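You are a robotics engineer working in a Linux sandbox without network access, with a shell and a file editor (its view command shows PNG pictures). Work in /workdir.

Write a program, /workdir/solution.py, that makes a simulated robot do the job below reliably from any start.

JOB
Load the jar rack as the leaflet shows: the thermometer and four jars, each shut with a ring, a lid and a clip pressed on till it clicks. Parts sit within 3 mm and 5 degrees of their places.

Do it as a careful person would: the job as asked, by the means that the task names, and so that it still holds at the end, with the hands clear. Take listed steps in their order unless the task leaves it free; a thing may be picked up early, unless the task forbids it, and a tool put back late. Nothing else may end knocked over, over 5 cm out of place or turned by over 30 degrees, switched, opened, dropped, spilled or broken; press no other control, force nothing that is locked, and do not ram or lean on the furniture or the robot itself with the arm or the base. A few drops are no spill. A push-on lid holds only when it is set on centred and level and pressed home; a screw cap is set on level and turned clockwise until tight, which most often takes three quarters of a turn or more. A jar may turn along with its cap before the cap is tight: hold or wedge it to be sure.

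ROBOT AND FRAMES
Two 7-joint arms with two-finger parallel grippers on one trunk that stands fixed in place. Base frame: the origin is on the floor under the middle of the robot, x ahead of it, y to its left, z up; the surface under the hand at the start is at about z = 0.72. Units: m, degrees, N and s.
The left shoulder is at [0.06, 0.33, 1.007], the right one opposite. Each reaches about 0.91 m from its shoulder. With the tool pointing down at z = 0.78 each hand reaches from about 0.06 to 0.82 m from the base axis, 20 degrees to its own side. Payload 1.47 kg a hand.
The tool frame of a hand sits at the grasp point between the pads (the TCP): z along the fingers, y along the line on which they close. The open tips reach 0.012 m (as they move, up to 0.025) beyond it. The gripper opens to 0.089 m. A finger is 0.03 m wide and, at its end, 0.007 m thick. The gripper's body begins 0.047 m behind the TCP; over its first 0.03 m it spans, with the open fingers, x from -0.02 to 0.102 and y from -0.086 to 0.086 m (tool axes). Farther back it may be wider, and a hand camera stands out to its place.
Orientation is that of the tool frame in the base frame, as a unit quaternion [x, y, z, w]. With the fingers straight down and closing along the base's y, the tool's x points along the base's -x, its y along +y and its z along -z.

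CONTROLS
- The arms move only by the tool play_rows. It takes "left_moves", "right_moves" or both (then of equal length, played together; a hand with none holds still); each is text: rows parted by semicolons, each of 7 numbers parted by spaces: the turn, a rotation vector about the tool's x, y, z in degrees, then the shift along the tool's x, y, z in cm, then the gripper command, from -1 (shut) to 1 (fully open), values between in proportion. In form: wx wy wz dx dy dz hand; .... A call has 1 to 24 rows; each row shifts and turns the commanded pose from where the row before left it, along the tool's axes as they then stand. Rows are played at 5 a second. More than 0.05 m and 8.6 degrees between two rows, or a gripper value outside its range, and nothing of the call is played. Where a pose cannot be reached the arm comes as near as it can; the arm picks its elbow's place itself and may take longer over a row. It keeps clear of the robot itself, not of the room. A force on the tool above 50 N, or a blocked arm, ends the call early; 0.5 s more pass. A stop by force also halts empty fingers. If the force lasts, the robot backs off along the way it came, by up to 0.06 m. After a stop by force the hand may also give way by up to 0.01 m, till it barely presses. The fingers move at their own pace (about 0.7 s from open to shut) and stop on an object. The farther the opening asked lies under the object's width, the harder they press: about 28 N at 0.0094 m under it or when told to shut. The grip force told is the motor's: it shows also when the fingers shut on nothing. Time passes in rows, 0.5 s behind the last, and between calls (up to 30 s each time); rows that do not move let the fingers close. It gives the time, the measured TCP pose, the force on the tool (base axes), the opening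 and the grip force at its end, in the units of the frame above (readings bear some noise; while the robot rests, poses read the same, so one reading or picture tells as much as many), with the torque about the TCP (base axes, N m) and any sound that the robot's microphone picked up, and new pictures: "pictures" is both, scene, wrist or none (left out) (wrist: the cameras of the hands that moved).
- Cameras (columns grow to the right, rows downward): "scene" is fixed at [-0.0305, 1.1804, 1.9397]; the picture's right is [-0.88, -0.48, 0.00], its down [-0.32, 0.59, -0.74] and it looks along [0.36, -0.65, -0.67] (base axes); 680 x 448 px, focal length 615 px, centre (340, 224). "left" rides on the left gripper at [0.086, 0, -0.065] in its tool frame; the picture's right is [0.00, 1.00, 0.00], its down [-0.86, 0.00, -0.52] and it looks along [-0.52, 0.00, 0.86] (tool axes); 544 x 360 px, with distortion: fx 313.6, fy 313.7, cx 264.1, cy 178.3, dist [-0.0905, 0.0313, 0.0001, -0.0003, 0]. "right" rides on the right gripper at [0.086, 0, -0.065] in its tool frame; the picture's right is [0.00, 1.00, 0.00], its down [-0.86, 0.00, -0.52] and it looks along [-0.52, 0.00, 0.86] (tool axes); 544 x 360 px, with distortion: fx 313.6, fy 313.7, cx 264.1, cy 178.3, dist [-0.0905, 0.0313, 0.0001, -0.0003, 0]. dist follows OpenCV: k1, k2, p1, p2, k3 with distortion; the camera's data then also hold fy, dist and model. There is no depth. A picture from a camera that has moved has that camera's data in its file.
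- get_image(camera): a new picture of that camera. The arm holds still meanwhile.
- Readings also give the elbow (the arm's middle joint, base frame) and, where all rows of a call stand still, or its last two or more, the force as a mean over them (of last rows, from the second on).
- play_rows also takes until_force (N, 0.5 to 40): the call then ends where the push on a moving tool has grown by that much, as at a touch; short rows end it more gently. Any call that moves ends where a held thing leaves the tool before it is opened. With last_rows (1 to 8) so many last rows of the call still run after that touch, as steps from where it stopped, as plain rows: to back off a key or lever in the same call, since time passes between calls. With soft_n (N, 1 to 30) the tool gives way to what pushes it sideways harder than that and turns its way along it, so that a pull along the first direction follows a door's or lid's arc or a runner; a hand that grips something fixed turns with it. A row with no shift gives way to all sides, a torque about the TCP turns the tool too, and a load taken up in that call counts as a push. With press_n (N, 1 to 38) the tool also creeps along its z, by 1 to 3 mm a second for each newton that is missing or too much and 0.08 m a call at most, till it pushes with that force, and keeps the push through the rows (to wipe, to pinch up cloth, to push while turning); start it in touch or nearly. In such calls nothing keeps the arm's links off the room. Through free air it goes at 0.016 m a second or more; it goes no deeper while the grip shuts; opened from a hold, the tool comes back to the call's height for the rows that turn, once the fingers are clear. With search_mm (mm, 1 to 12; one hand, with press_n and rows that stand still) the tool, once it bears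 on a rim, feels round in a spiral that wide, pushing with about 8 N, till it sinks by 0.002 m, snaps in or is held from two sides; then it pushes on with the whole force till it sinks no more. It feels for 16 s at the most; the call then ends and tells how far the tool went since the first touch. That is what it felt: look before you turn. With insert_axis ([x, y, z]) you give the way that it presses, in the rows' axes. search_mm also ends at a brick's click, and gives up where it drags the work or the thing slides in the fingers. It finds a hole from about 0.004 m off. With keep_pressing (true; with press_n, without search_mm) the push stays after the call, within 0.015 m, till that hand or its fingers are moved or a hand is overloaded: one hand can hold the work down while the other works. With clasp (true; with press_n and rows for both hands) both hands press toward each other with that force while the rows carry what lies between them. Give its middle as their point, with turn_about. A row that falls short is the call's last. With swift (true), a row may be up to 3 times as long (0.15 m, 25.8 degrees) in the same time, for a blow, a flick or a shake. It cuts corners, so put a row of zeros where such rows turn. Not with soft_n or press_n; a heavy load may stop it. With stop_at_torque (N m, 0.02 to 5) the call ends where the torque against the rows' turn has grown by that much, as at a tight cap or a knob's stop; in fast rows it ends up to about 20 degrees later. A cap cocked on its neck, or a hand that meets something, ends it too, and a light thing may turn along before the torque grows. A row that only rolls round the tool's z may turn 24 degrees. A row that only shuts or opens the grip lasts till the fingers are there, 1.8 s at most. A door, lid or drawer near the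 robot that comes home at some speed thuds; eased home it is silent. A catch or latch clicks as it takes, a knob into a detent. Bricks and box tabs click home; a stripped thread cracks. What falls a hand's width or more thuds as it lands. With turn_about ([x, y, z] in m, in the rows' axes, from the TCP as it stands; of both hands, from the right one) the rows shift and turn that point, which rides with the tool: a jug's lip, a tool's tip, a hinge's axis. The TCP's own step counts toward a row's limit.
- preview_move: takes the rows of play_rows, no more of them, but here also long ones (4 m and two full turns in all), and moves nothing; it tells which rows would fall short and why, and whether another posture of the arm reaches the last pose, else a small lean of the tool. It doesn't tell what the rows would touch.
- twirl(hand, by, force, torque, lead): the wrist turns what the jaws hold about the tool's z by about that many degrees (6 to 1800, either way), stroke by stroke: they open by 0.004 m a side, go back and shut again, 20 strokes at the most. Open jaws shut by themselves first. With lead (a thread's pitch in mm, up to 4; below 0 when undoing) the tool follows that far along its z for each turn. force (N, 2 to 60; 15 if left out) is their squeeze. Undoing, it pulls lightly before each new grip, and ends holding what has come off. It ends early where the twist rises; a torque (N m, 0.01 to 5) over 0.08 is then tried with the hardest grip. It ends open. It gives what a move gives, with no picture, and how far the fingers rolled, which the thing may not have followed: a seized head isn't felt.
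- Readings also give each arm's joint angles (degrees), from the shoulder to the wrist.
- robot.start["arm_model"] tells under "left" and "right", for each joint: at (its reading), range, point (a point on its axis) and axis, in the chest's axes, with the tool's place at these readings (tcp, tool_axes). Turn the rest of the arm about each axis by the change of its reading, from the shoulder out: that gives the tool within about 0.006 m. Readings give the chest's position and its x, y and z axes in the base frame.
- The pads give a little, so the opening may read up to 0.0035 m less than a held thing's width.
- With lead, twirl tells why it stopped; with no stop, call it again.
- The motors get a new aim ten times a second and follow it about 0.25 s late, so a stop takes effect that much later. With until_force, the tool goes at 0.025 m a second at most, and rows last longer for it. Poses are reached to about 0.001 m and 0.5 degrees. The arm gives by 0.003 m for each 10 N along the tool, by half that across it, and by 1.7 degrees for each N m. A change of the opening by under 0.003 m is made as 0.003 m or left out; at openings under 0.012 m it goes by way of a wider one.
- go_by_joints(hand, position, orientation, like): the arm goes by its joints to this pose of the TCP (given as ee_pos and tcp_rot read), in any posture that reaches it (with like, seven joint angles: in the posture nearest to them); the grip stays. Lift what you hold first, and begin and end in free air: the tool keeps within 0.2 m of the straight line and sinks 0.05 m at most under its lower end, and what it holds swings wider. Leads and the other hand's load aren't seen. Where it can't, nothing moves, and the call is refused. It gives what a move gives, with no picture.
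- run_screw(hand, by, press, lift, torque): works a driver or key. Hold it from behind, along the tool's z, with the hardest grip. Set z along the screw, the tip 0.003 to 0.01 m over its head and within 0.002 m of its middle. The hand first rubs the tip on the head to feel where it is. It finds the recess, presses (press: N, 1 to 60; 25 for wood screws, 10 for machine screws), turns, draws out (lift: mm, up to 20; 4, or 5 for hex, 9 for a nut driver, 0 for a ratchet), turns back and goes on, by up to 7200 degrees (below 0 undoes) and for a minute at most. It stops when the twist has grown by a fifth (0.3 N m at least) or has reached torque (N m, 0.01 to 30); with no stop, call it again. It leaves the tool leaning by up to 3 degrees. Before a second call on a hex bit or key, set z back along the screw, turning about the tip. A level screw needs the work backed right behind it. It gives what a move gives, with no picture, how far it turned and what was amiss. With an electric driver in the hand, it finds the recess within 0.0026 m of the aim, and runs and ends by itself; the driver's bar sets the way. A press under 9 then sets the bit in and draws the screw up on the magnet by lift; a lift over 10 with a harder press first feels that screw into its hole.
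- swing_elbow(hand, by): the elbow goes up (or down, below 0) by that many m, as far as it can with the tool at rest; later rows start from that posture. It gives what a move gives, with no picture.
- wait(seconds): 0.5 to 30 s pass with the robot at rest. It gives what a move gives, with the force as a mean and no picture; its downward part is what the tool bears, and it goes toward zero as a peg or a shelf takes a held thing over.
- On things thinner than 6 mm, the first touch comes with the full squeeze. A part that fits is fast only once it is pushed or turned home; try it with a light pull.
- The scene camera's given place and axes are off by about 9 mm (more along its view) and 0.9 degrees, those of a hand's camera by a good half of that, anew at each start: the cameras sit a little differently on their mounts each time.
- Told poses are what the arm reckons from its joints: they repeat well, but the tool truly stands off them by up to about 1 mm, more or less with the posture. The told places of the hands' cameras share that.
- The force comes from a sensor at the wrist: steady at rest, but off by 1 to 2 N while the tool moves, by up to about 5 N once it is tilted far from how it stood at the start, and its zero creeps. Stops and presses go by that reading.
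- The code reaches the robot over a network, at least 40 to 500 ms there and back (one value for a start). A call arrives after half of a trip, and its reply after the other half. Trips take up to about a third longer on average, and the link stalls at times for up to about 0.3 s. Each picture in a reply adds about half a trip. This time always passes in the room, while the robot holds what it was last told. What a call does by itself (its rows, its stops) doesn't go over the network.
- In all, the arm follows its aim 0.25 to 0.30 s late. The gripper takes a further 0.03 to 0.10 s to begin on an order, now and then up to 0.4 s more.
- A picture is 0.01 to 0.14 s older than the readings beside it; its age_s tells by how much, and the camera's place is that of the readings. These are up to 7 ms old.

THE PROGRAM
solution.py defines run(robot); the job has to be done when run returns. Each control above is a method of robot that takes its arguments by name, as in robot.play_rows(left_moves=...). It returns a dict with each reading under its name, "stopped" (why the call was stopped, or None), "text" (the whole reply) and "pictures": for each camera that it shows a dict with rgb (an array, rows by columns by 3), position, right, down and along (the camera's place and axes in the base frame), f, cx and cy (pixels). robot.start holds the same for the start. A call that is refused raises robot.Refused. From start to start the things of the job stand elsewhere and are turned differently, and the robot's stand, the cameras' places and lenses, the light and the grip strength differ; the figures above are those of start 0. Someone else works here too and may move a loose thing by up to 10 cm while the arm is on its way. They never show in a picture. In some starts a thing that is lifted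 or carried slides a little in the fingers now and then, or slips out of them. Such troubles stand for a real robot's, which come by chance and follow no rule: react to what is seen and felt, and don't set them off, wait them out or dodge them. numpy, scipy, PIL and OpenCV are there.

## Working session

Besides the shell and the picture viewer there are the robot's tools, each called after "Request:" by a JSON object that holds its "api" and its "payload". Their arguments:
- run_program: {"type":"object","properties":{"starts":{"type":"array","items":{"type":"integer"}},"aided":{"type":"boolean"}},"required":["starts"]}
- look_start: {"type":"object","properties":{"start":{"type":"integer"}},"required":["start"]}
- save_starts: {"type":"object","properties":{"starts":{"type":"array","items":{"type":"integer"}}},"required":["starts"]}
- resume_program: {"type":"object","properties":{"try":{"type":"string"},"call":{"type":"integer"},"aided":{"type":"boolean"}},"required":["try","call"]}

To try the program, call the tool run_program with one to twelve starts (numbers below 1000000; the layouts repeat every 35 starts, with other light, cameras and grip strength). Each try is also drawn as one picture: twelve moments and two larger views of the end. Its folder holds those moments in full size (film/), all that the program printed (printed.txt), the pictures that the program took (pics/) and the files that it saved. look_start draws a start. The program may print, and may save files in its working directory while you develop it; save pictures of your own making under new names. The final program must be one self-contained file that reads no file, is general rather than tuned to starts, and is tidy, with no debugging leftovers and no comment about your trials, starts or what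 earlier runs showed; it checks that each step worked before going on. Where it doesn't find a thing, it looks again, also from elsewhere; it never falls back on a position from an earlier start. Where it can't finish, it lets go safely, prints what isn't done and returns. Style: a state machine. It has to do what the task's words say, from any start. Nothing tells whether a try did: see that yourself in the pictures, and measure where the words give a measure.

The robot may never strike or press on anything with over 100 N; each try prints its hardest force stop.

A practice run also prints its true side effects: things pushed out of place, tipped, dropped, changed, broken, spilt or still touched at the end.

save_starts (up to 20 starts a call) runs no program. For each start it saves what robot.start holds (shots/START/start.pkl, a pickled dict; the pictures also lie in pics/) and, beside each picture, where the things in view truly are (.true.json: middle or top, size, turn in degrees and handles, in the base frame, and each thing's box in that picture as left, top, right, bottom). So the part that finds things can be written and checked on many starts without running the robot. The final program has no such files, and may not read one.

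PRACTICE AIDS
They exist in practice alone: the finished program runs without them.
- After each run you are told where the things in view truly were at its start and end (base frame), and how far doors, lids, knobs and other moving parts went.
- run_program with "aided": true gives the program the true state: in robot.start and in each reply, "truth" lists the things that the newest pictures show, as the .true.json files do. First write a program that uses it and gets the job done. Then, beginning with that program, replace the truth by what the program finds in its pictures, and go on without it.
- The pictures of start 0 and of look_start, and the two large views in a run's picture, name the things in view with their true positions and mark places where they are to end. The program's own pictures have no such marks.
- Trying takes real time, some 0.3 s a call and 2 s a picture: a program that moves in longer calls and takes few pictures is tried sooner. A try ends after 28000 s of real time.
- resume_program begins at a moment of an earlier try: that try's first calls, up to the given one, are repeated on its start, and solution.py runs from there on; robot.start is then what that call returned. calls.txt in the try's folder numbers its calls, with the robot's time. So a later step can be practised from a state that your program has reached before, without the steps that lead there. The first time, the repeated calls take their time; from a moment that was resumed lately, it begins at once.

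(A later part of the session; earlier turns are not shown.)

```bash
cd /workdir; sed -n 1,340p src/g_job.py
```

```text
# ---------------------------------------------------------------- what is where

SEAT_HEIGHTS = {JAR: 0.049, RING: 0.0805, LID: 0.0897, CLIP: 0.091, THERMOMETER: 0.078}
TUBE = len(CUPS)
JAR_TOP = BOARD + 0.08


class Bench:
    """What is known of the table: the furniture, the loose parts, and the stack of parts on each seat of the rack.

    Hints are where parts may be. One with a score was glimpsed there; one without is a place to search round.
    """

    def __init__(self):
        self.furniture, self.loose, self.hints = {}, [], []
        self.stacks, self.clicked = [[] for _ in range(TUBE + 1)], set()
        self.clutter, self.ends = TABLE + 0.28, np.array([-0.6, 0.6])

    @property
    def seated(self):
        return sum(self.stacks, [])

    @property
    def things(self):
        return [*self.furniture.values(), *self.loose, *self.seated]

    def others(self, thing):
        return [other for other in self.things if other is not thing]

    def ground(self, without=None):
        """The height map, with walls beyond the table's ends."""
        walls = 2.0 * ((Ground.YS < self.ends[0]) | (Ground.YS > self.ends[1]))
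        return Ground(self.clutter + walls, self.others(without) + [hint for hint in self.hints if hint.score])

    def airspace(self):
        """The ground for free moves: while jars are loose, one may have been put anywhere."""
        floor = JAR_TOP if self.furniture and self.due is JAR else TABLE
        return Ground(np.clip(self.ground().height, floor, TABLE + 0.28))

    def missing(self, kind):
        return kind.count - sum(thing.kind is kind for thing in self.things)

    def suspect(self, kind, place):
        self.hints.insert(0, Thing(kind, pose(np.eye(3), (*place[:2], BOARD))))

    def doubt(self, thing):
        """Asks for a close look at a thing's place, and then for a search round it."""
        self.suspect(thing.kind, thing.place)
        self.hints.insert(0, Thing(thing.kind, thing.frame, thing.kind.sure))

    def weed(self):
        """Drops the hints that known parts account for."""
        self.hints = [hint for hint in self.hints if self.missing(hint.kind) and not (
            hint.score and any(np.linalg.norm(hint.place - thing.place) < 0.02 for thing in self.loose))]

    def seat_frame(self, kind, seat):
        """Where a part belongs. The rack's x is kept on the side of its square that lies nearest to the base's y."""
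        rack, stack = self.furniture[RACK].frame, self.stacks[seat]
        middle = apply(rack, np.c_[np.r_[CUPS, [[0, 0]]] / 1000, np.zeros(TUBE + 1)])[seat]
        if stack:
            middle = stack[-1 if kind is CLIP else 0].place
        return pose(rack[:3, :3], (*middle[:2], TABLE + SEAT_HEIGHTS[kind]))

    def bearer(self, seat):
        """What the next part on a seat comes to lie on; None for no seat."""
        return None if seat is None else [self.furniture[RACK], *self.stacks[seat]][-1]

    def open_seats(self, kind):
        level, seats = (0, [TUBE]) if kind is THERMOMETER else (PARTS.index(kind), range(TUBE))
        return {seat: self.seat_frame(kind, seat) for seat in seats if len(self.stacks[seat]) == level}

    @property
    def holder(self):
        """Where the thermometer stands on its board."""
        return self.furniture[JAR_BOARD].frame @ pose(np.eye(3), np.r_[HOLDER / 1000, SEAT_HEIGHTS[THERMOMETER]])

    def likely(self, kind, place=0 * Z, reach=np.inf):
        """The poses near a place that are made for a kind of part."""
        frames = [*self.open_seats(kind).values()] + [self.holder] * (kind is THERMOMETER)
        return [frame for frame in frames if apart(place_of(frame), place) < reach]

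    @property
    def due(self):
        """The kind of part whose turn it is."""
        return next((kind for kind in PARTS if self.open_seats(kind)), None)

    @property
    def unpressed(self):
        """The seats on which a clip stands that has not clicked yet."""
        return [seat for seat, stack in enumerate(self.stacks)
                if stack and stack[-1].kind is CLIP and seat not in self.clicked]

    @property
    def undone(self):
        done = [part.kind for part in self.seated if part.kind is not CLIP] + [CLIP] * len(self.clicked)
        return [kind.name for kind in PARTS if done.count(kind) < kind.count]

    def adopt(self, thing, views):
        """Notes a part that was found: as seated if it lies on an open seat, or else as loose."""
        for seat, frame in self.open_seats(thing.kind).items():
            if np.linalg.norm(thing.place - place_of(frame)) < 0.01:
                seated = lies_at(thing.kind, frame, views, self.things)
                if seated:
                    return self.stacks[seat].append(seated)
        return self.loose.append(thing)

    def move_rack(self, frame):
        rack = self.furniture[RACK]
        frame = nearest_turn(frame, 90, rack.frame[:3, 0])
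        for thing in self.seated:
            thing.frame = frame @ np.linalg.inv(rack.frame) @ thing.frame
        rack.frame = frame


# ---------------------------------------------------------------- moving and looking

TOUCH, PUSH = 4.0, 42.0
SURVEY_SPOTS = (((0.52, 0.33, 1.21), (0.62, 0.28, TABLE), 0), ((0.76, 0.33, 1.20), (0.68, 0.28, TABLE), 0),
                ((0.66, 0.06, 1.20), (0.69, 0.08, TABLE), -15))
NEAR_SPOTS = (((0.50, 0.40, 1.20), (0.34, 0.36, TABLE), 0), ((0.46, 0.08, 1.20), (0.33, 0.10, TABLE), 0))


def nearest_turn(frame, step, heading):
    """The frame, turned about its z by the multiple of a step that brings its x nearest to a heading."""
    return max(frame @ pose(headings(step), 0 * Z), key=lambda option: option[:3, 0] @ heading)


def hovering(tool):
    return shifted(backed_off(tool), (HOVER - 0.02) * Z)


def eased(need):
    """The least amounts along a way that meet each need and change gently."""
    steps = np.arange(len(need))
    return np.maximum(need - 0.02 * np.abs(steps - steps[:, None]), 0).max(1)[:, None]


class Body:
    """Both arms with their cameras. One works while the other is parked; the load is posed in the tool's frame."""

    def __init__(self, robot, bench):
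        self.robot, self.bench = robot, bench
        self.arms = [Arm(robot, side) for side in ("left", "right")]
        self.lenses = {arm: Lens(robot.start["pictures"][arm.side]) for arm in self.arms}
        self.parked = set()
        self.load = None

    def play(self, arm, *goals, **options):
        """As Arm.play, but a stop is trouble, unless it is the touch that was asked for."""
        stopped = arm.play(goals, **options)
        if stopped and "left the tool" in stopped and self.load:
            self.lose_load(arm)
        if stopped and "until_force" not in options:
            arm.play(arm.trail, step=0.02)
            raise (OutOfReach if stopped == "out of reach" else Trouble)(f"a move was {stopped}")
        return bool(stopped)

    def lose_load(self, arm):
        kind, self.load = self.load.kind, None
        self.bench.suspect(kind, place_of(arm.measured))
        raise Trouble(f"the {kind.name} slipped out of the fingers")

    def check_load(self, arm, view, hold):
        """Measures the load anew. Where the fingers' opening cannot tell that it is there, the picture has to."""
        load = self.load = measure_load(self.load, view, hold)
        unfelt = load.kind is RING or hold.width < 7
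        if arm.read("finger_gap") < hold.width / 1000 - 0.007 or unfelt and load.score < 0.6 * load.kind.sure:
            self.lose_load(arm)
        return load

    def has_room(self, arm, tool, hold):
        ground = self.bench.ground()
        return (ground.room_to_grip(shifted(tool, 0.004 * Z)[None], hold.width / 1000, SLACKS[-1])[0] > 0
                and np.isfinite(ground.strain(arm, shifted(tool, 0.04 * Z)[None])[1][0]))

    def carried(self, tool):
        return [Thing(self.load.kind, tool @ self.load.frame)] if self.load else []

    def bulk(self, arm):
        """Points all over the hand and its load, with the room that they need in free moves."""
        points = [part[0] for part in hand_cloud(arm.gap, 0.0)]
        points += [apply(load.frame, load.kind.shape.skin) for load in self.carried(np.eye(4))]
        return np.concatenate(points), 0.02, 0.018

    def park(self, arm):
        if arm not in self.parked:
            self.reach(arm, arm.tool_at(raised(-18 * DEG, 10 * DEG)))
            self.parked.add(arm)

    def travel(self, arm, goal):
        for other in self.arms:
            if other is not arm:
                self.park(other)
        self.parked.discard(arm)
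        self.reach(arm, goal)

    def reach(self, arm, goal):
        """Takes the tool to a pose. A poor posture of the arm is put right; with a load, only if it has to be."""
        with suppress(OutOfReach):
            if self.load or not arm.wound_up:
                self.sweep(arm, goal)
                if self.load or not arm.wound_up:
                    return
        self.unwind(arm)
        self.sweep(arm, goal)

    def unwind(self, arm):
        """With the upper arm about upright, the joints can turn back while the hand hardly moves."""
        q = arm.solve(arm.aim[None])[0][0]
        swing, roll = np.clip(q[0], -10 * DEG, 60 * DEG), np.clip(q[6], -2, 2)
        with suppress(OutOfReach):
            self.sweep(arm, arm.tool_at(raised(swing, 2 * DEG, roll)))
        arm.jump(raised(swing, 10 * DEG, roll))

    def sweep(self, arm, goal):
        """Takes the tool to a pose, high enough over everything on the way and within the table's ends."""
        way, bulk = arm.route(goal), self.bulk(arm)
        for side, end in zip((-1, 1), self.bench.ends):
            out = np.max(side * apply(way, bulk[0])[..., 1], 1)
            way = shifted(way, -side * eased(out - max(side * end, out[0], out[-1])) * Y)
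        lift = eased(-self.bench.airspace().clearance(way, [bulk])) * (len(way) > 2)
        self.play(arm, *shifted(way, lift * Z)[int(lift[0, 0] < 0.002):], goal, step=0.048, rest=1)
        droop = arm.forward(arm.solve(goal[None])[0])[1][0, 3, 2] - arm.read("elbow")[2]
        if droop > 0.03:
            arm.reading = self.robot.swing_elbow(hand=arm.side, by=float(droop))

    def regard(self, arm, tool, thing=None):
        """A picture from over a pose; from a little aside, if the load or something else would hide the thing."""
        offsets = grid(around(0.06, 0.03), around(0.06, 0.03), [0])
        tools, cost = shifted(hovering(tool), offsets), np.linalg.norm(offsets, axis=1)
        if thing:
            ground, others = self.bench.ground(), self.bench.others(thing)
            shown = np.array([exposure(thing, Outlook(self.lenses[arm], place, arm.gap), others + self.carried(place))
                              for place in tools])
            fits = np.isfinite(ground.strain(arm, tools)[1]) & (ground.clearance(tools, [self.bulk(arm)]) > 0)
            cost = 2.5 * cost - np.minimum(shown / (shown.max() + 1), 0.75) + np.where(fits, 0, 1 + 100 * cost)
        self.travel(arm, tools[np.argmin(cost)])
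        return self.look(arm)

    def look(self, arm):
        picture = self.robot.get_image(camera=arm.side)["pictures"][arm.side]
        return View(picture, self.lenses[arm], float(arm.read("finger_gap")))

    def look_at(self, point, distance, count=2, arms=None):
        """Pictures of a point from well apart, by the arm that gets there most easily."""
        compass = np.arange(0, 360, 30) * DEG
        heading, bearing, rise, farther = grid(compass, compass, np.radians((48, 60, 72, 88)), (0, 0.1)).T
        ways = np.c_[np.cos(rise) * np.cos(bearing), np.cos(rise) * np.sin(bearing), np.sin(rise)]
        tools = tool_for_view(point + (distance + farther[:, None]) * ways, point, heading)
        ground, airspace = self.bench.ground(), self.bench.airspace()
        sight = point + 0.01 * Z + np.arange(0.05, distance, 0.01)[:, None] * ways[:, None]
        cost = 0.1 * np.sum(ground.under(sight, 0.009) > sight[..., 2], 1) + np.abs(rise - 60 * DEG)
        cost += 1 + tools[:, 2, 2] + 12 * farther
        cloud = [(part[0], 0.02, 0.015) for part in hand_cloud(FULL_GAP, 0.0)]
        cost[np.minimum(ground.clearance(tools, cloud), airspace.clearance(tools, cloud)) < 0] = np.inf
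        options = {arm: ground.strain(arm, tools) for arm in arms or self.arms}
        arm = min(options, key=lambda arm: np.sort(cost + options[arm][1])[8] + 0.3 * (arm in self.parked))
        (q, strain), views = options[arm], []
        for _ in range(count):
            total = cost + strain + 0.4 * np.abs(q - arm.joints).max(1)
            if not np.isfinite(total.min()):
                break
            self.travel(arm, tools[np.argmin(total)])
            views.append(self.look(arm))
            alike = ways @ ways[np.argmin(total)]
            cost = np.where(alike < np.cos(15 * DEG), cost + 4 * ramp(alike, np.cos(50 * DEG), 1), np.inf)
        return views

    def lower(self, arm, desired, view, beyond=0.0):
        """Goes down to a pose as seen in the view, and beyond it, till a touch.

        Returns whether there was a touch, and the height that is left over the pose.
        """
        goal = pose(arm.aim[:3, :3] @ view.tool[:3, :3].T @ desired[:3, :3], place_of(desired + arm.aim - view.tool))
        entry = backed_off(goal)
        self.play(arm, shifted(entry, (arm.aim[2, 3] - entry[2, 3]) * Z), rest=1)
        sag = arm.aim[2, 3] - arm.measured[2, 3]
        creep = [backed_off(goal, by) for by in spaced(-beyond, 0.006, 0.002)[::-1]]
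        touched = self.play(arm, entry, *creep, step=0.01, until_force=TOUCH)
        return touched, arm.measured[2, 3] + sag - goal[2, 3]

    def rise(self, arm):
        self.play(arm, backed_off(arm.aim), hovering(arm.aim), step=0.015, rest=1)

    def open_round(self, arm, tool, width):
        """Opens the fingers round a thing as widely as is handy and as there is room for."""
        ground = self.bench.ground()
        slack = next((slack for slack in SLACKS if ground.room_to_grip(tool[None], width, slack)[0] > 0), SLACKS[-1])
        arm.play(gap=width + 2 * slack, rest=1)

    def let_go(self, arm):
        self.load = None
        self.open_round(arm, arm.aim, round(float(arm.read("finger_gap")), 3))
        self.rise(arm)
        arm.play(gap=FULL_GAP, rest=1)

    def grip(self, arm, kind, width):
        if kind is RING:
            self.pinch_lightly(arm, width)
        else:
            arm.play(gap=max(width - 0.0095, 0), rest=2)
        if not -0.006 < arm.read("finger_gap") - width < 0.004:
            raise Trouble(f"the fingers did not close on the {kind.name}")

    @staticmethod
    def pinch_lightly(arm, width):
        """Feels for the opening at which the pads just hold a rubber ring; a harder grip squeezes it out."""
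        gap = width - 0.002
        for attempt in range(14):
            arm.play(gap=gap, rest=2)
            force = arm.read("grip_force")
            if 0.25 < force < 0.85:
                return
            arm.play(gap=gap + 0.006)
            gap += min((force - 0.5) / 3000, 0.0003 if attempt else 0.002) if force > 0.5 else -0.00015
        raise Trouble("no light grip on the ring")

    @staticmethod
    def press(arm, force):
        """Pushes down harder and harder, yielding sideways, till something clicks or gives way; then eases off.

        Returns how far the tool sank.
        """
        aim, start, rest = arm.aim, place_of(arm.measured), arm.read("ft_force")
        for _ in range(16):
            push = arm.read("ft_force") - rest
            if arm.clicks or np.linalg.norm(push) > force or start[2] - arm.measured[2, 3] > 0.004:
                break
            if arm.play([shifted(arm.aim, push * (1, 1, 0) / 3000 - min(force / 4000, 0.004) * Z)], step=0.002):
                break
        arm.play([shifted(aim, place_of(arm.measured) - start)], step=0.005, rest=1)
        return start[2] - arm.measured[2, 3]

    def coax(self, arm, left):
        """Lets a load that bears on a chamfer find its way in. Returns the height that is left then."""
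        level = arm.measured[2, 3] - left
        if self.press(arm, 9) > 0.002:
            self.play(arm, shifted(arm.aim, (level - 0.007 - arm.measured[2, 3]) * Z), step=0.002, until_force=TOUCH)
```

```bash
cd /workdir; sed -n 341,660p src/g_job.py
```

```text
        return arm.measured[2, 3] - level


# ---------------------------------------------------------------- the state machine

class Job:
    """Each state is a method that returns the next one. A refusal, or a fit that lacks data, is trouble too."""
    MOST_TROUBLES, MOST_MOVES, MOST_SURVEYS = 40, 70, 7

    def __init__(self, robot):
        self.bench = Bench()
        self.body = Body(robot, self.bench)
        self.move, self.failures, self.combed = None, [], set()
        self.troubles = self.streak = self.moves = self.surveys = 0

    def run(self):
        state = self.survey
        while state:
            try:
                state = state()
            except (Trouble, self.body.robot.Refused, ValueError, IndexError) as trouble:
                print(f"Trouble: {trouble}.")
                self.troubles, self.streak = self.troubles + 1, self.streak + 1
                state = self.recover if self.troubles < self.MOST_TROUBLES + 5 else None
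        print(f"Not done: {', '.join(self.bench.undone)}." if self.bench.undone else "The rack is loaded.")

    def survey(self):
        """Looks over the table from high up. Repeats look from a little elsewhere, and at the near edge too."""
        body, bench = self.body, self.bench
        if self.surveys == self.MOST_SURVEYS:
            return self.finish
        aside = 0.03 * (self.surveys % 4) * np.array([-1, (-1) ** self.surveys, 0])
        self.surveys, self.streak = self.surveys + 1, 0
        views, close_ups = {arm: [] for arm in body.arms}, {}
        for arm, lens in body.lenses.items():
            mirror = np.array([1, arm.outward, 1])
            for eye, target, heading in NEAR_SPOTS * bool(bench.furniture) + SURVEY_SPOTS:
                body.travel(arm, tool_for_view(eye * mirror + aside, target * mirror, heading * arm.outward * DEG))
                views[arm].append(body.look(arm))
            if not bench.furniture:
                arm.play(gap=0.03, rest=2)
                close_ups[arm] = [views[arm][-1], body.look(arm)]
                arm.play(gap=FULL_GAP)
                learn_table(lens, views[arm])
                find_mount(lens, close_ups[arm])
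        high, furniture = sum(views.values(), []), {}
        for kind in FURNITURE:
            found = bench.furniture and track(bench.furniture[kind], high, bench.things)
            if not found or found.score < kind.sure:
                found = max(found or Thing(kind, None), find_furniture(kind, high, furniture.values()), key=score_of)
            if found.score < kind.sure * (1 if self.surveys == 1 else 0.7):
                return self.survey
            furniture[kind] = found
        if bench.furniture:
            bench.move_rack(furniture.pop(RACK).frame)
        else:
            furniture[RACK].frame = nearest_turn(furniture[RACK].frame, 90, Y)
        bench.furniture.update(furniture)
        bench.loose, bench.hints, bench.clutter = [], [], TABLE + 0.15
        bench.ends = table_ends(high) + (-0.02, 0.02)
        for arm in reversed(close_ups):
            around_rack = body.look_at(bench.furniture[RACK].place, 0.33, 3, [arm])
            calibrate(body.lenses[arm], close_ups[arm], views[arm] + around_rack,
                      [bench.furniture[kind] for kind in (RACK, JAR_BOARD, LID_BOARD)])
        return partial(self.sort_out, high)

    def sort_out(self, views):
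        """Takes what is plain to see for known, and notes the rest for a closer look."""
        bench = self.bench
        area = np.array([(0.29 if self.surveys == 1 else 0.17, 0.95), bench.ends + (0.06, -0.06)])
        for kind in filter(bench.missing, PARTS):
            planes = Planes(views, area.mean(1), np.ptp(area, axis=1) / 2)
            found = find_parts(kind, planes, kind.lying, bench.things, bench.likely(kind))
            for thing in found[:2 * kind.count + 1]:
                plain = kind.spins and tilt_of(thing.frame) < 0.01 and thing.score > 1.3 * kind.sure
                if plain and bench.missing(kind) and apart(thing.place, bench.furniture[RACK].place) > 0.1:
                    bench.loose.append(thing)
                else:
                    bench.hints.append(thing)
        bench.hints.append(Thing(THERMOMETER, bench.holder, THERMOMETER.sure))
        bench.weed()
        bench.clutter = find_clutter(views, bench.things + bench.hints)
        return self.choose

    def choose(self):
        """Picks the next part, its grip and where it goes; or else, where to look."""
        bench, kind = self.bench, self.bench.due
        bench.weed()
        if kind is None or self.troubles >= self.MOST_TROUBLES or self.moves >= self.MOST_MOVES:
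            return self.finish
        if self.streak >= 4:
            return self.survey
        if bench.unpressed:
            return partial(self.press_home, bench.unpressed[0])
        hint = next((hint for hint in bench.hints if hint.kind is kind), None)
        if hint:
            return partial(self.inspect, hint)
        things = [thing for thing in bench.loose if thing.kind is kind]
        self.move = things and plan_move(things, bench.open_seats(kind), self.body.arms, bench.ground, self.failures)
        if self.move:
            self.moves += 1
            return self.grasp
        if things and bench.hints:
            return partial(self.inspect, bench.hints[0])
        return self.comb if bench.missing(kind) and (kind, self.surveys) not in self.combed else self.survey

    def comb(self):
        """Lays out a search from close by, starting at the board that the missing kind came on."""
        bench, kind = self.bench, self.bench.due
        self.combed.add((kind, self.surveys))
        home = bench.furniture[LID_BOARD if kind in (LID, CLIP) else JAR_BOARD].frame
        spots = apply(home, grid((-0.09, 0.09), (-0.13, 0.08), [0]))
        if self.surveys > 1:
            spots = np.r_[spots, grid((0.3, 0.55, 0.8), around(0.5, 0.25), [0]), [bench.furniture[RACK].place]]
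        for spot in sorted(spots, key=lambda spot: -apart(spot, apply(home, -0.1 * Y[None])[0])):
            bench.suspect(kind, spot)
        return self.choose

    def inspect(self, hint):
        """Takes a close look at a part that was glimpsed, and notes it if it is there."""
        bench, kind = self.bench, hint.kind
        if not hint.score:
            return partial(self.search, hint)
        views = self.body.look_at(hint.place, 0.2)
        bench.hints.remove(hint)
        likely = bench.likely(kind, hint.place, 0.03) + [hint.frame]
        found = views and find_parts(kind, Planes(views, hint.place, (0.03, 0.03)), kind.lying, bench.things, likely)
        if found:
            thing = refit(kind, found[0].frame, views, bench.things, tips=[0] if kind.spins else TIPS)
            if thing.score > kind.sure * (1 if kind.spins or self.combed else 1.3):
                bench.adopt(thing, views)
        return self.choose

    def search(self, hint, reach=0.15):
        """Looks round a place where a part may be, and on the rack if that is near."""
        bench, kind, rack = self.bench, hint.kind, self.bench.furniture[RACK].place
        views = self.body.look_at(hint.place, 0.27)
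        bench.hints.remove(hint)
        if views:
            likely = bench.likely(kind, hint.place, reach)
            found = find_parts(kind, Planes(views, hint.place, (reach, reach)), kind.lying, bench.things, likely)
            if apart(hint.place, rack) < reach:
                found += find_parts(kind, Planes(views, rack, (0.11, 0.11)), kind.caught, bench.things)
            bench.hints[:0] = sorted(found, key=score_of, reverse=True)[:bench.missing(kind) + 1]
        return self.choose

    def grasp(self):
        """Looks at the part from just above, goes down round it and lifts it."""
        body, bench, move = self.body, self.bench, self.move
        arm, kind, width = move.arm, move.thing.kind, move.hold.width / 1000
        view = body.regard(arm, move.source @ move.grip, move.thing)
        bench.loose.remove(move.thing)
        bench.suspect(kind, move.thing.place)
        seen = track(Thing(kind, move.source), [view], bench.things)
        if seen.score < 0.7 * kind.sure or apart(seen.place, move.thing.place) > 0.006:
            self.failures.append(move.source @ move.grip)
            raise Trouble(f"the {kind.name} is not where it was")
        move.source = spun_like(seen, move.source)
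        tool = move.source @ move.grip
        self.failures.append(tool)
        body.open_round(arm, tool, width)
        tight = bench.ground().room_to_grip(tool[None], width, SLACKS[-1])[0] < 0.002
        touched, left = body.lower(arm, tool, view, beyond=0.005 * tight)
        if left > 0.003:
            raise Trouble(f"the fingers met something on their way down to the {kind.name}")
        if touched or tight:
            body.play(arm, backed_off(arm.aim, tip_depth(width) - tip_depth(arm.gap) + 0.0007 if touched else -left))
        body.grip(arm, kind, width)
        body.load = Thing(kind, np.linalg.inv(move.grip))
        body.rise(arm)
        self.failures.pop()
        return self.hand_over if move.target is None else self.carry

    def hand_over(self):
        """Turns a lid the right way up: the other hand takes it from its far side, and then sets it down."""
        body, move = self.body, self.move
        giver, taker = sorted(body.arms, key=lambda arm: arm is not move.arm)
        offer, grip = plan_hand_over(body.load, giver, taker, self.bench.ground())
        body.travel(giver, offer)
        body.parked.clear()
        lid = offer @ body.load.frame
        body.reach(taker, lid @ shifted(grip, HOVER * Z))
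        view = body.look(taker)
        seen = narrow(LID, lid[None], [view], 0.006, looseness(LID) * (1, 1, 1, 0.2, 0.2, 0.2))
        if seen.score < 0.7 * LID.sure:
            raise Trouble("the lid is not to be seen in the other hand")
        tool = shifted(lid @ grip, seen.place - place_of(lid) + place_of(taker.aim - view.tool))
        body.play(taker, tool @ pose(np.eye(3), -0.04 * Z), rest=1)
        body.play(taker, tool, step=0.005, until_force=TOUCH)
        body.grip(taker, LID, move.hold.width / 1000)
        body.load, move.arm = Thing(LID, np.linalg.inv(grip)), taker
        giver.play(gap=FULL_GAP, rest=2)
        body.play(giver, giver.aim @ pose(np.eye(3), -0.1 * Z), step=0.02)
        return self.recover

    def carry(self, tries=2):
        """Brings the part over its place, and measures both there till the way down is known."""
        body, move = self.body, self.move
        arm, kind = move.arm, move.thing.kind
        tool = tool_for_load(body.load, shifted(move.target, kind.drop * Z), move.target @ move.grip)
        for _ in range(4):
            view = body.regard(arm, tool, self.bench.bearer(move.seat))
            load = body.check_load(arm, view, move.hold)
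            if move.seat is not None:
                self.measure_seat(move.seat, view)
                seat = nearest_turn(self.bench.seat_frame(kind, move.seat), 180, move.target[:3, 0])
                move.target = spun_like(Thing(kind, seat), move.target)
            former, tool = tool, tool_for_load(load, shifted(move.target, kind.drop * Z), tool)
            if apart(place_of(tool), place_of(former)) < 0.005 and angle_between(tool, former) < 4 * DEG:
                return partial(self.put, tool, view, tries)
            if angle_between(tool, move.target @ move.grip) > 6 * DEG and not body.has_room(arm, tool, move.hold):
                raise Trouble(f"the {kind.name} has turned in the fingers")
        raise Trouble(f"the {kind.name} keeps shifting in the fingers")

    def measure_seat(self, seat, view):
        bench, load = self.bench, self.body.load
        things = bench.things + self.body.carried(view.tool)
        seen = track(bench.furniture[RACK], [view], things)
        if seen.score > (0.8 if bench.stacks[seat] else 0.45) * RACK.sure:
            bench.move_rack(seen.frame)
        elif not bench.stacks[seat]:
            self.streak += 4
            raise Trouble("the rack is not where it was")
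        stack = bench.stacks[seat]
        for thing in stack[-2 if load.kind is LID else -1:]:
            seen, sight = track(thing, [view], things, 0.003), unit(view.eye - thing.place)
            unsure = ramp(sight[2], np.sin(30 * DEG), np.sin(12 * DEG)) * sight * (1, 1, 0)
            frame = shifted(seen.frame, unsure * (sight @ (thing.place - seen.place)))
            if seen.score > 0.6 * thing.kind.sure and apart(place_of(frame), thing.place) < 0.005:
                thing.frame = frame
            elif thing is stack[-1]:
                self.failures.append(self.move.target @ self.move.grip)
                bench.doubt(stack.pop())
                raise Trouble(f"the {thing.kind.name} is not to be seen on its seat")

    def put(self, tool, view, tries):
        """Sets the part down till it bears, presses a clip home, and lets go."""
        body, move = self.body, self.move
        arm, kind = move.arm, move.thing.kind
        arm.clicks, seats = 0, move.seat is not None
        touched, left = body.lower(arm, tool, view, beyond=0.0 if kind.drop else 0.008)
        if left > kind.leeway and seats and kind is not RING:
            left = body.coax(arm, left)
        if (left > (kind.leeway if seats else 0.011) or not (touched or kind.drop)) and not arm.clicks:
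            body.rise(arm)
            if tries > 1:
                return partial(self.carry, tries - 1)
            self.failures.append(tool)
            raise Trouble(f"the {kind.name} did not go home")
        if seats and kind is CLIP:
            body.press(arm, PUSH)
            if arm.clicks:
                self.bench.clicked.add(move.seat)
        self.bench.hints.pop(0)
        self.bench.suspect(kind, place_of(move.target))
        body.let_go(arm)
        return self.verify

    def verify(self):
        """Looks whether the part lies as it was set down."""
        bench, move = self.bench, self.move
        kind, release = move.thing.kind, shifted(move.arm.aim, place_of(move.arm.aim - hovering(move.arm.aim)))
        view = self.body.regard(move.arm, release, Thing(kind, move.target))
        thing = lies_at(kind, move.target, [view], bench.things, 0.01 if move.seat is None else 0.004)
        bench.hints.pop(0)
        if not thing and move.seat not in bench.clicked:
            bench.doubt(Thing(kind, move.target))
            raise Trouble(f"the {kind.name} does not lie as it should")
        (bench.loose if move.seat is None else bench.stacks[move.seat]).append(thing or Thing(kind, move.target))
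        self.streak = 0
        return self.choose

    def press_home(self, seat):
        """Pushes with the shut finger tips on a clip that takes more force than a grip can pass on."""
        body, bench = self.body, self.bench
        clip = bench.stacks[seat][-1]
        arm, tool = plan_press(clip, body.arms, bench.ground(clip))
        view = body.regard(arm, tool, clip)
        seen = track(clip, [view], bench.things)
        if seen.score < 0.7 * CLIP.sure or apart(seen.place, clip.place) > 0.005:
            bench.doubt(bench.stacks[seat].pop())
            raise Trouble("the clip no longer stands on its lid")
        arm.clicks = 0
        arm.play(gap=0, rest=2)
        if body.lower(arm, shifted(tool, seen.place - clip.place), view, beyond=0.006)[0]:
            body.press(arm, PUSH)
        body.rise(arm)
        arm.play(gap=FULL_GAP)
        if not arm.clicks:
            bench.loose.append(bench.stacks[seat].pop())
            raise Trouble("the clip did not click")
        bench.clicked.add(seat)
        return self.choose

    def recover(self):
        """Sets down what the hand holds, at the worst right where it is, and gets clear."""
        body, move = self.body, self.move
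        if body.load:
            load = body.check_load(move.arm, body.look(move.arm), move.hold)
            tool = plan_set_down(load, move, self.bench.ground(), self.failures) if self.streak < 9 else None
            if tool is None:
                body.play(move.arm, shifted(move.arm.aim, (TABLE - move.arm.aim[2, 3]) * Z), until_force=TOUCH)
            else:
                self.failures.append(tool)
                body.lower(move.arm, tool, body.regard(move.arm, tool), beyond=0.025)
                self.failures.pop()
            self.bench.suspect(body.load.kind, place_of(move.arm.aim))
        for arm in body.arms:
            if arm.gap < FULL_GAP:
                body.let_go(arm)
        return self.choose if self.bench.furniture else self.survey

    def finish(self):
        for arm in self.body.arms:
            self.body.park(arm)


def run(robot):
    Job(robot).run()
```

```bash
cd /workdir; cat src/d_kinds.py; cat dev/mk.py; cat dev/wrap.py; cat dev/t10.py
```

```text
# ---------------------------------------------------------------- the things of the job

TABLE = 0.72
BOARD = TABLE + 0.009
FLOORS = TABLE, BOARD
UPRIGHT = np.eye(3)[None]


def headings(step, whole=360):
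    return turn(Z, np.arange(0, whole, step) * DEG)


def leaning(step, pitch, roll=0):
    return headings(step) @ turn(Y, roll * DEG) @ turn(X, pitch * DEG)


def dots(radius, z, count=6):
    return circle(radius, z, count=count)[:, :3]


def facing(points, normals):
    """Marks that only count where they are seen squarely, as under glass; a longer normal allows more slant."""
    return np.c_[points, np.broadcast_to(normals, points.shape)]


def shown_marks(marks, frames, eye):
    """Where marks are in the base frame, and how much each counts from the eye."""
    points = apply(frames, marks[:, :3])
    if marks.shape[1] == 3:
        return points, np.ones(points.shape[:-1])
    return points, ramp(dot(marks[:, 3:] @ np.swapaxes(frames[..., :3, :3], -1, -2), unit(eye - points)), 0.6, 1)


@dataclass(eq=False)
class Kind:
    """What a kind of thing looks like: its shape, and the marks on it and beside it that have and lack its paint.

    Its rests are rows of a pitch in degrees at which it lies firm, and the floors on which it may do so.
    Its leans are orientations in which it may be propped on an edge, its stands those in which it may be set down.
    It is let go from the drop above its seat, and is home if it bears within the leeway of that.
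    """
    name: str
    count: int
    shape: Shape
    paint: str
    marks: np.ndarray
    beside: np.ndarray
    rests: tuple = ()
    leans: tuple = ()
    stands: tuple = (UPRIGHT,)
    drop: float = 0.0
    leeway: float = 0.0045
    spins: bool = False
    sure: float = 0.3
    plain: float = 0.25

    def resting(self, turns, floor):
        """Poses over the origin with the lowest point on the floor."""
        return pose(turns, np.outer(floor - np.min(turns[:, 2] @ self.shape.skin.T, 1), Z))

    @cached_property
    def lying(self):
        """Groups of poses over the origin in which it may lie on the table or the boards."""
        firm = [np.concatenate([self.resting(leaning(360 if self.spins and pitch % 180 == 0 else 10, pitch), floor)
                                for floor in floors]) for pitch, floors in self.rests]
        return firm + [self.resting(turns, TABLE) for turns in self.leans]

    @cached_property
    def caught(self):
        """Groups of poses over the origin in which it may be caught on the rack and on what stands there."""
        rolls, groups = (0,) if self.spins else (-30, 0, 30), []
        for pitch in range(0, 181, 20):
            step = 360 if self.spins and pitch % 180 == 0 else 12 if self.shape.size > 0.035 else 24
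            turns = np.concatenate([leaning(step, pitch, roll) for roll in rolls])
            groups.append(np.concatenate([self.resting(turns, BOARD + lift) for lift in np.arange(0, 0.09, 0.008)]))
        return groups


def board(name, solids, edges):
    shape = Shape([Block((-130, 130), (-135, 135), (0, 9))] + solids,
                  [rectangle((-129.6, 129.6), (-134.8, 134.8), 9, step=14)] + edges, screens=solids[:1])
    return Kind(name, 1, shape, "wood", rectangle((-115, 115), (-120, 120), 9, step=60)[:, :3],
                rectangle((-148, 148), (-153, 153), 0, step=75)[:, :3], sure=0.36)


def clip_edges(y):
    return [path((-30.15, y, -20), (-30.15, y, 10.8), (30.15, y, 10.8), (30.15, y, -20), step=5),
            path((-27.75, y, -15), (-27.75, y, 8.8), (27.75, y, 8.8), (27.75, y, -15), step=5),
            path((-10.6, 0.9 * y, 12), (-10.6, 0.9 * y, 21.2), (10.6, 0.9 * y, 21.2), (10.6, 0.9 * y, 12))]


CUPS = grid((-43, 43), (-43, 43))
HOLDER = np.array([70, -90])
PEDESTALS = around(94.5, 31.5)[::2]

RACK = Kind("rack", 1, Shape(
    [Drum(97, (0, 9)), Drum(11, (9, 62))] + [Drum(28.5, (9, 29), *cup) for cup in CUPS],
    [circle(97, 8.7, count=80), circle(7.6, 60, count=20)]
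    + [circle(*rim, *cup, count=16) for cup in CUPS for rim in ((27, 28.5), (25.1, 25.3))],
    screens=[Drum(97, (0, 8.7)), Drum(11, (9, 60))] + [Drum(28.5, (9, 25.3), *cup) for cup in CUPS]),
    "steel", np.r_[dots(88, 9, 12), dots(40, 9)], dots(112, 0, 12), plain=0.45)
JAR_BOARD = board(
    "jar board", [Drum(16, (9, 44), *HOLDER)] + [Drum(radius, (9, top), -85, y) for y in PEDESTALS
                                                   for radius, top in ((21.5, 19), (17, 23))],
    [circle(10, 44, *HOLDER, 10)] + [circle(17.3, 23, -85, y, 12) for y in PEDESTALS])
LID_BOARD = board("lid board", [Block((-94.5, 94.5), (-111, -59), (9, 40.2))],
                  [rectangle((-94, 94), (-110.7, -59.3), 39.9, step=8)])
LEAFLET = Kind("leaflet", 1, Shape(
    [Slope((-3, 152), (-212, 212), (0, 280))],
    [path((144, 210.4, 260), (0, 210.4, 2), (0, -210.4, 2), (144, -210.4, 260), (144, 210.4, 260), step=14)],
    screens=[]), "paper", grid((0.05, 0.2, 0.5, 0.85), around(0.195, 0.065)) @ [[0.144, 0, 0.26], [0, 1, 0]],
    np.r_[grid([-0.015], around(0.2, 0.04), [0]), grid((0.01, 0.03), (-0.235, 0.235), [0])], sure=0.2)

JAR_SIDE = np.r_[dots(21, -22, 9), dots(21, -6, 10), dots(21, 10, 11)]
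JAR_OUTWARD = unit(JAR_SIDE * (1, 1, 0))
JAR = Kind("jar", 4, Shape(
    [Drum(24, (-40, 25)), Drum(27, (25, 30)), Drum(20, (30, 40))],
    [circle(27, 30), circle(27, 24.8), circle(16.4, 38.5), circle(16.4, 35.5),
     circle(18.5, -36, count=24), circle(22, -40, count=24)],
    flanks=[(21, range(-30, 22, 6)), (24, range(-30, 22, 12)), (27, (25.8, 27.4, 29)), (19.7, (32, 34, 36, 38))],
    screens=[Drum(21, (-36, 24.8)), Drum(27, (24.8, 30)), Drum(19, (30, 35.5)),
             *tube((16.4, 19), (35.5, 38.5)), *tube((17.6, 19.2), (35, 40.2))]),
    "red", np.r_[facing(dots(11, 37, 8), 3 * Z), facing(JAR_SIDE, JAR_OUTWARD)],
    np.r_[facing(dots(18.5, 39, 8), 3 * Z), facing(0.021 * JAR_OUTWARD + 0.032 * Z, JAR_OUTWARD)],
    rests=((0, FLOORS), (87.3, FLOORS)), leans=[leaning(20, pitch) for pitch in (25, 50, 70, 105)],
    stands=(UPRIGHT, leaning(30, 87.3)), spins=True, leeway=0.011, plain=0.4)
RING = Kind("ring", 4, Shape(
    [Drum(27, (-1.5, 1.5))], [circle(26.9, 1.4), circle(27, -1.5), circle(20.7, 1.4)]),
    "rubber", dots(24, 1.5, 12), dots(12, 1.5),
    rests=((0, FLOORS + (BOARD + 0.010, BOARD + 0.070)),), leans=(leaning(60, 15),), drop=0.006, spins=True)
LID = Kind("lid", 4, Shape(
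    [Drum(27, (-8, 2.6)), Drum(25, (2.6, 5)), Drum(9, (5, 7.8))],
    [circle(26.95, -8), circle(26.95, 2.6), circle(25, 5.1, count=24), circle(11, 5, count=16),
     circle(8.95, 7.7, count=16), circle(20.8, -8, count=24)]),
    "glass", np.r_[facing(np.r_[dots(19, 5, 8), dots(5, 8, 3)], 1.4 * Z), facing(dots(16, -8, 10), -1.4 * Z),
                   facing(dots(27, -4, 16), unit(dots(27, 0, 16)))],
    np.r_[facing(dots(36, -2, 8), 1.4 * Z), facing(dots(36, -2, 8), -1.4 * Z)],
    rests=((0, FLOORS), (180, FLOORS)), leans=(leaning(45, 15),), spins=True)
CLIP = Kind("clip", 4, Shape(
    [Block((-30.15, 30.15), (-6, 6), (8.8, 10.8)), Block((-10.6, 10.6), (-5.6, 5.6), (10.8, 21.2)),
     Block((-30.15, -27.75), (-6, 6), (-21, 8.8)), Block((27.75, 30.15), (-6, 6), (-21, 8.8))],
    clip_edges(-6) + clip_edges(6) + [path((side * x, -5, z), (side * x, 5, z), step=3.3) for side in (-1, 1)
                                      for x, z in ((30.15, 10.8), (10.5, 21), (29.7, -20.8), (25.4, -16.2))]),
    "dark", grid((-0.007, 0, 0.007), (-0.002, 0.002), [0.017]),
    np.r_[grid((-0.018, 0.018), [0], [0.022]), grid([0], [0], [0.031])],
    rests=((90, FLOORS), (0, (TABLE, BOARD + 0.003)), (180, FLOORS)),
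    leans=[leaning(10, *lean) for lean in ((73, 0), (90, -10), (90, 10), (108, 0), (122, 0), (143, 0))],
    stands=(headings(30, 180), leaning(30, 90)), leeway=0.006, plain=0.75)
THERMOMETER = Kind("thermometer", 1, Shape(
    [Drum(7, (-69, -8)), Drum(7.5, (-8, 53)), Drum(8.9, (53, 65)), Drum(6.1, (65, 69))],
    [circle(8.85, 53, count=16), circle(8.85, 64.7, count=12), circle(6.1, 69, count=16)],
    flanks=[(7, range(-64, -10, 6)), (7.5, range(-5, 50, 6)), (8.9, (55, 58, 61, 64))]),
    "red", dots(3, 61, 4), dots(16, 61), rests=((0, (BOARD,)), (89.3, FLOORS)),
    stands=(leaning(30, 89.3),), spins=True, leeway=0.011)

FURNITURE = RACK, JAR_BOARD, LID_BOARD, LEAFLET
PARTS = JAR, RING, LID, CLIP, THERMOMETER


@dataclass(eq=False)
class Thing:
    kind: Kind
    frame: np.ndarray
    score: float = 0.0

    @property
    def place(self):
        return place_of(self.frame)

    def hides(self, points, eye):
        inverse = np.linalg.inv(self.frame)
        return hidden(self.kind.shape.solids, apply(inverse, points), apply(inverse, eye[None]))


def finger_shape(gap):
    half, tip, edges = 500 * gap, 1000 * tip_depth(gap) - 1.5, []
    for side in (-1, 1):
        pad, back = side * half, side * (half + 7.2)
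        edges += [path((-11, pad, tip), (11, pad, tip), step=2),
                  path((-14.9, pad, tip - 3), (-14.9, pad, tip - 25), step=2),
                  path((15, back, tip), (15, back, tip - 10), step=1.5),
                  path((15, side * (half + 3), tip), (15, side * (half + 6), tip), step=0.75)]
    return Shape([], edges)
# mk.py [final] : builds solution.py
import sys,glob,re
src=''.join(open(p).read() for p in sorted(glob.glob('/workdir/src/[a-z]_*.py')))
if sys.argv[1:2]!=['final']:
    job=src[src.index('class Job'):]
    states=sorted(set(re.findall(r'(?:return|else|=|partial\() ?self\.(\w+)(?=[ ,\n])',job))&set(re.findall(r'def (\w+)',job)))
    src+='\n_STATES = %r\n'%states+open('/workdir/dev/wrap.py').read()
    for extra in sys.argv[1:]: src+=open('/workdir/dev/'+extra).read()
    print(states)
open('/workdir/solution.py','w').write(src); compile(src,'s','exec')


# ======== dev wrapper (not part of the final program)
import pickle, time as _time, traceback
_MT = 9
_LOG = open('log.txt', 'w'); _S = dict(n=0, t=0.0, truth=[], job=None, depth=0, cpu=_time.process_time())
_NAMES = {'jar rack': 'rack', 'cherry jar': 'jar', 'rubber sealing ring': 'ring', 'glass jar lid': 'lid', 'preserving thermometer': 'thermometer', 'spring clip': 'clip'}
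np.set_printoptions(precision=1, suppress=True, linewidth=200)
def _log(*a): _LOG.write(' '.join(map(str, a)) + '\n'); _LOG.flush()
def _desc(t):
    if t is None: return 'None'
    s = '%s %.2f (%.1f %.1f %.1f) t%.1f' % (t.kind.name[:5], t.score, *(1000 * t.place), tilt_of(t.frame) / DEG)
    if not t.kind.spins: s += ' y%.1f' % (np.arctan2(t.frame[1, 0], t.frame[0, 0]) / DEG)
    tr = [x for x in _S['truth'] if _NAMES.get(x['name']) == t.kind.name and apart(x['centre'], t.place) < .02 and abs(x['centre'][2] - t.place[2]) < .04]
    if tr: s += ' ERR %s t%s y%s' % (1000 * (t.place - tr[0]['centre']), tr[0]['tilt'], tr[0]['yaw'])
    return s
def _wrapfit(name):
    f = globals()[name]
    def g(*a, **k):
        _S['depth'] += name in ('refit', 'find_parts', 'find_furniture')
        try: r = f(*a, **k)
        finally: _S['depth'] -= name in ('refit', 'find_parts', 'find_furniture')
        if _S['depth'] == 0 and r is not None:
            for t in (r[:6] if isinstance(r, list) else [r]):
                _log('    ', name, _desc(t)); _S.setdefault('fits', []).append((_S.get('pic'), name, t.kind.name, t.frame.copy(), t.score))
        return r
    globals()[name] = g
for _n in ('narrow', 'refit', 'find_parts', 'find_furniture'): _wrapfit(_n)
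class _Spy:
    def __init__(s, r): s.r = r; s.start = r.start; s.Refused = r.Refused
    def __getattr__(s, name):
        def g(**k):
            _S['n'] += 1
            try: r = getattr(s.r, name)(**k)
            except s.r.Refused as e: _log('  REFUSED', name, e); raise
            _S['t'] = r.get('t', _S['t'])
            if r.get('truth'): _S['truth'] = r['truth']
            if name == 'get_image':
                p = dict(r['pictures'][k['camera']]); _S['pic'] = _S['n']; cv2.imwrite('v%04d.jpg' % _S['n'], p.pop('rgb')[..., ::-1], [1, 95])
                j = _S['job']; arm = [a for a in j.body.arms if a.side == k['camera']][0]; l = j.body.lenses[arm]
                _S.setdefault('pics', {})[_S['n']] = dict(pic=p, side=arm.side, gap=float(arm.read('finger_gap')), mount=l.mount.copy(), table=l.table, truth=r.get('truth'), aim=arm.aim.copy(), things=[(t.kind.name, t.frame.copy()) for t in j.bench.things], load=j.body.load and (j.body.load.kind.name, j.body.load.frame))
                _log('  #%d look %s' % (_S['n'], arm.side), np.round(arm.joints / DEG).astype(int))
            else:
                side = k.get('hand') or ('left' if 'left_moves' in k else 'right')
                notes = [l for l in r['text'].split('\n') if any(w in l for w in ('heard', 'short', 'left the', 'slid', 'slip'))]
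                mv = k.get(side + '_moves', '')
                if name != 'play_rows' or r['stopped'] or notes or 'until_force' in k or _S.get('loud') or float(r[side + '_grip_force']) > .25 and mv.count(';') < 3:
                    _log('  #%d %s %s' % (_S['n'], name, k.get('by', '')), 1000 * np.array(r[side + '_ee_pos']), 'F', np.array(r[side + '_ft_force']), 'gap %.1f/%.2f %.2fN' % (1000 * r[side + '_finger_gap'], (float(mv.split()[-1]) + 1) * 44.45 if mv else 0, r[side + '_grip_force']), (r['stopped'] or '')[:60], *[n[:90] for n in notes])
            return r
        return g
def _wrapstate(name):
    f = getattr(Job, name)
    def g(self, *a):
        _S['job'] = self
        _log('%s #%d t=%.0f cpu=%.0f' % (name.upper(), _S['n'], _S['t'], _time.process_time() - _S['cpu']))
        try: r = f(self, *a)
        except Trouble as e: _log('  TROUBLE', e); raise
        except Exception: _log('  TROUBLE EXC', traceback.format_exc()); raise
        finally: pickle.dump(dict(pics=_S.get('pics'), fits=_S.get('fits')), open('dev.pkl', 'wb'))
        m = self.move
        if name == 'choose' and m and r == self.grasp and m.target is None: _log('  MOVE', _desc(m.thing), m.arm.side, 'HANDOVER')
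        elif name == 'choose' and m and r == self.grasp:
            tl = lambda f: round(np.arccos(np.clip(-(f @ m.grip)[2, 2], -1, 1)) / DEG * np.sign((f @ m.grip)[2, 0] + 1e-6))
            _log('  MOVE', _desc(m.thing), m.arm.side, 'hold', HOLDS[m.thing.kind].index(m.hold), '%d>%d' % (tl(m.source), tl(m.target)), 'seat', m.seat, 1000 * place_of(m.target), 't%.0f' % (tilt_of(m.target) / DEG), 'held', 1000 * place_of(np.linalg.inv(m.grip)))
        return r
    g.__name__ = name; setattr(Job, name, g)
for _n in _STATES: _wrapstate(_n)
_ml = measure_load
def measure_load(load, view, hold):
    r = _ml(load, view, hold)
    if r: _log('    load', 1000 * r.place, 'change', 1000 * (r.place - load.place), rotvec(r.frame[:3, :3] @ load.frame[:3, :3].T) / DEG)
    return r
_lower = Body.lower
def _lo(self, *a, **k):
    r = _lower(self, *a, **k); _log('    left', np.round(1000 * r[1], 1), 'touch' * r[0]); return r
Body.lower = _lo
def run(robot):
    Job.MOST_TROUBLES = _MT
    try: Job(_Spy(robot)).run()
    except Exception: _log(traceback.format_exc()); print(traceback.format_exc()[-600:])
    _log('END t=%.0f' % _S['t'])
from pv import *
KN={k.name:k for k in FURNITURE+PARTS}
SEAT={JAR:.049,RING:.0805,LID:.089,CLIP:.090,THERMOMETER:.078}
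for s in map(int,sys.argv[2:]):
    th,cl=pickle.load(open(f'/tmp/scene_{s}.pkl','rb')); things=[Thing(KN[n],f) for n,f in th]; rack=things[0]
    V=calibrated(s)[0]; ends=table_ends([v for v in V if v.eye[2]>1.1])+(-.02,.02); mid=(things[1].place[1]+things[2].place[1])/2; print(s,(1000*(ends-mid)).round(),end=' ')
    if 'W' in sys.argv[1]: cl=cl+2.*((Ground.YS<ends[0])|(Ground.YS>ends[1]))
    rb=Stub(s%35); arms=[Arm(rb,x) for x in('left','right')]; out=[]; t0=time.time(); done=[]
    R=max(rack.frame[:3,:3]@headings(90),key=lambda r:r[1,0])
    for k in PARTS:
        seats={i:pose(R,apply(rack.frame,np.r_[c/1000,SEAT[k]][None])[0]) for i,c in enumerate(CUPS if k.count==4 else CUPS[:1]*0)}; out.append(k.name[:4])
        if k.name[0] not in sys.argv[1]:
            for t,f in zip([t for t in things if t.kind is k],seats.values()): t.frame=f
            out.pop(); continue
        for n in range(14):
            loose=[t for t in things if t.kind is k and t not in done]
            if not loose: break
            m=plan_move(loose,seats,arms,lambda x:Ground(cl,[t for t in things if t is not x]),())
            if m is None: out.append('NOWAY%s'%[(t.place*1000).round().tolist() for t in loose]); break
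            tl=lambda f:round(np.arccos(np.clip(-(f@m.grip)[2,2],-1,1))/DEG*np.sign((f@m.grip)[2,0]+1e-6))
            out.append('%s%d:%d>%d%s%.0s'%(m.arm.side[0],HOLDS[k].index(m.hold),tl(m.source),tl(m.target),'' if m.seat is not None else 'st%d'%round(tilt_of(m.target)/DEG),0)+'[%d,%d]'%tuple((1000*place_of(np.linalg.inv(m.grip)))[[0,2]].round()))
            m.thing.frame=m.target
            if m.seat is not None: done.append(m.thing); del seats[m.seat]
    print(s,'%.0fs'%(time.time()-t0),' '.join(out),flush=True)
```

```bash
cd /workdir; ls runs | tail -15; grep -n -E "MOVE|TROUBLE|REFUSED|^[A-Z]+ " runs/036_start131/log.txt | tail -60 | cut -c1-220
```

```text
033_start85
033_start88
033_start90
033_start92
035_start88
036_start120
036_start121
036_start122
036_start124
036_start125
036_start126
036_start128
036_start129
036_start131
036_start132
633:CHOOSE #488 t=1138 cpu=315
634:  MOVE clip 0.62 (398.7 87.8 726.0) t90.0 y-149.9 ERR [-0.3 -0.2  0. ] t90 y-150.0 right hold 1 60>-30 seat 2 [672.9 109.4 811. ] t0 held [-9.5  0.  21.2]
635:GRASP #488 t=1138 cpu=315
643:  TROUBLE the clip slipped out of the fingers
644:RECOVER #498 t=1158 cpu=316
645:CHOOSE #501 t=1163 cpu=316
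646:INSPECT #501 t=1163 cpu=316
647:SEARCH #501 t=1163 cpu=316
651:CHOOSE #505 t=1169 cpu=320
652:INSPECT #505 t=1169 cpu=320
657:CHOOSE #509 t=1179 cpu=323
658:INSPECT #509 t=1179 cpu=323
659:SEARCH #509 t=1179 cpu=323
662:CHOOSE #513 t=1187 cpu=327
663:  MOVE clip 0.72 (425.3 66.6 726.0) t90.0 y-135.8 ERR [ 0.3 -0.4 -0. ] t90 y-136.0 right hold 1 60>-30 seat 2 [672.9 109.4 811. ] t0 held [-9.5  0.  21.2]
664:GRASP #513 t=1187 cpu=327
670:CARRY #521 t=1206 cpu=328
678:PUT #524 t=1215 cpu=328
689:VERIFY #537 t=1236 cpu=328
693:CHOOSE #539 t=1237 cpu=329
707:CHOOSE #555 t=1269 cpu=329
708:COMB #555 t=1269 cpu=329
709:CHOOSE #555 t=1269 cpu=329
710:INSPECT #555 t=1269 cpu=329
711:SEARCH #555 t=1269 cpu=329
714:CHOOSE #559 t=1277 cpu=333
715:INSPECT #559 t=1277 cpu=333
716:SEARCH #559 t=1277 cpu=333
720:CHOOSE #565 t=1294 cpu=338
721:INSPECT #565 t=1294 cpu=338
726:CHOOSE #569 t=1304 cpu=342
727:  MOVE clip 0.73 (749.5 -289.0 736.4) t122.7 y90.1 ERR [-1.5  0.  -0.6] t124 y90.0 right hold 1 7>40 seat None [356.  202.5 726. ] t90 held [-9.7 -0.  20.7]
728:GRASP #569 t=1304 cpu=357
734:CARRY #576 t=1334 cpu=357
741:PUT #579 t=1341 cpu=357
745:VERIFY #584 t=1351 cpu=357
749:CHOOSE #586 t=1353 cpu=358
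750:  MOVE clip 0.62 (356.3 202.9 726.0) t90.0 y-120.5 ERR [-0.7 -0.1  0. ] t90 y-120.0 right hold 1 60>-30 seat 1 [597.1  14.1 811. ] t0 held [-13.5   0.   16.2]
751:GRASP #586 t=1353 cpu=358
756:  TROUBLE a move was out of reach
757:RECOVER #593 t=1371 cpu=358
758:CHOOSE #593 t=1371 cpu=358
759:  MOVE clip 0.62 (356.3 202.9 726.0) t90.0 y-120.5 ERR [-0.7 -0.1  0. ] t90 y-120.0 right hold 1 60>-30 seat 1 [597.1  14.1 811. ] t0 held [-13.5   0.   16.2]
760:GRASP #593 t=1371 cpu=359
764:  TROUBLE a move was out of reach
765:RECOVER #599 t=1384 cpu=359
766:CHOOSE #599 t=1384 cpu=359
767:  MOVE clip 0.62 (356.3 202.9 726.0) t90.0 y-120.5 ERR [-0.7 -0.1  0. ] t90 y-120.0 right hold 1 60>-30 seat 1 [597.1  14.1 811. ] t0 held [-13.5   0.   16.2]
768:GRASP #599 t=1384 cpu=359
772:  TROUBLE a move was out of reach
773:RECOVER #605 t=1398 cpu=359
774:CHOOSE #605 t=1398 cpu=359
775:  MOVE clip 0.62 (356.3 202.9 726.0) t90.0 y-120.5 ERR [-0.7 -0.1  0. ] t90 y-120.0 right hold 1 60>-30 seat 1 [597.1  14.1 811. ] t0 held [-13.5   0.   16.2]
776:GRASP #605 t=1398 cpu=360
780:  TROUBLE a move was out of reach
781:RECOVER #611 t=1411 cpu=360
782:CHOOSE #611 t=1411 cpu=360
783:SURVEY #611 t=1411 cpu=360
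784:FINISH #611 t=1411 cpu=360
785:END t=1418
```

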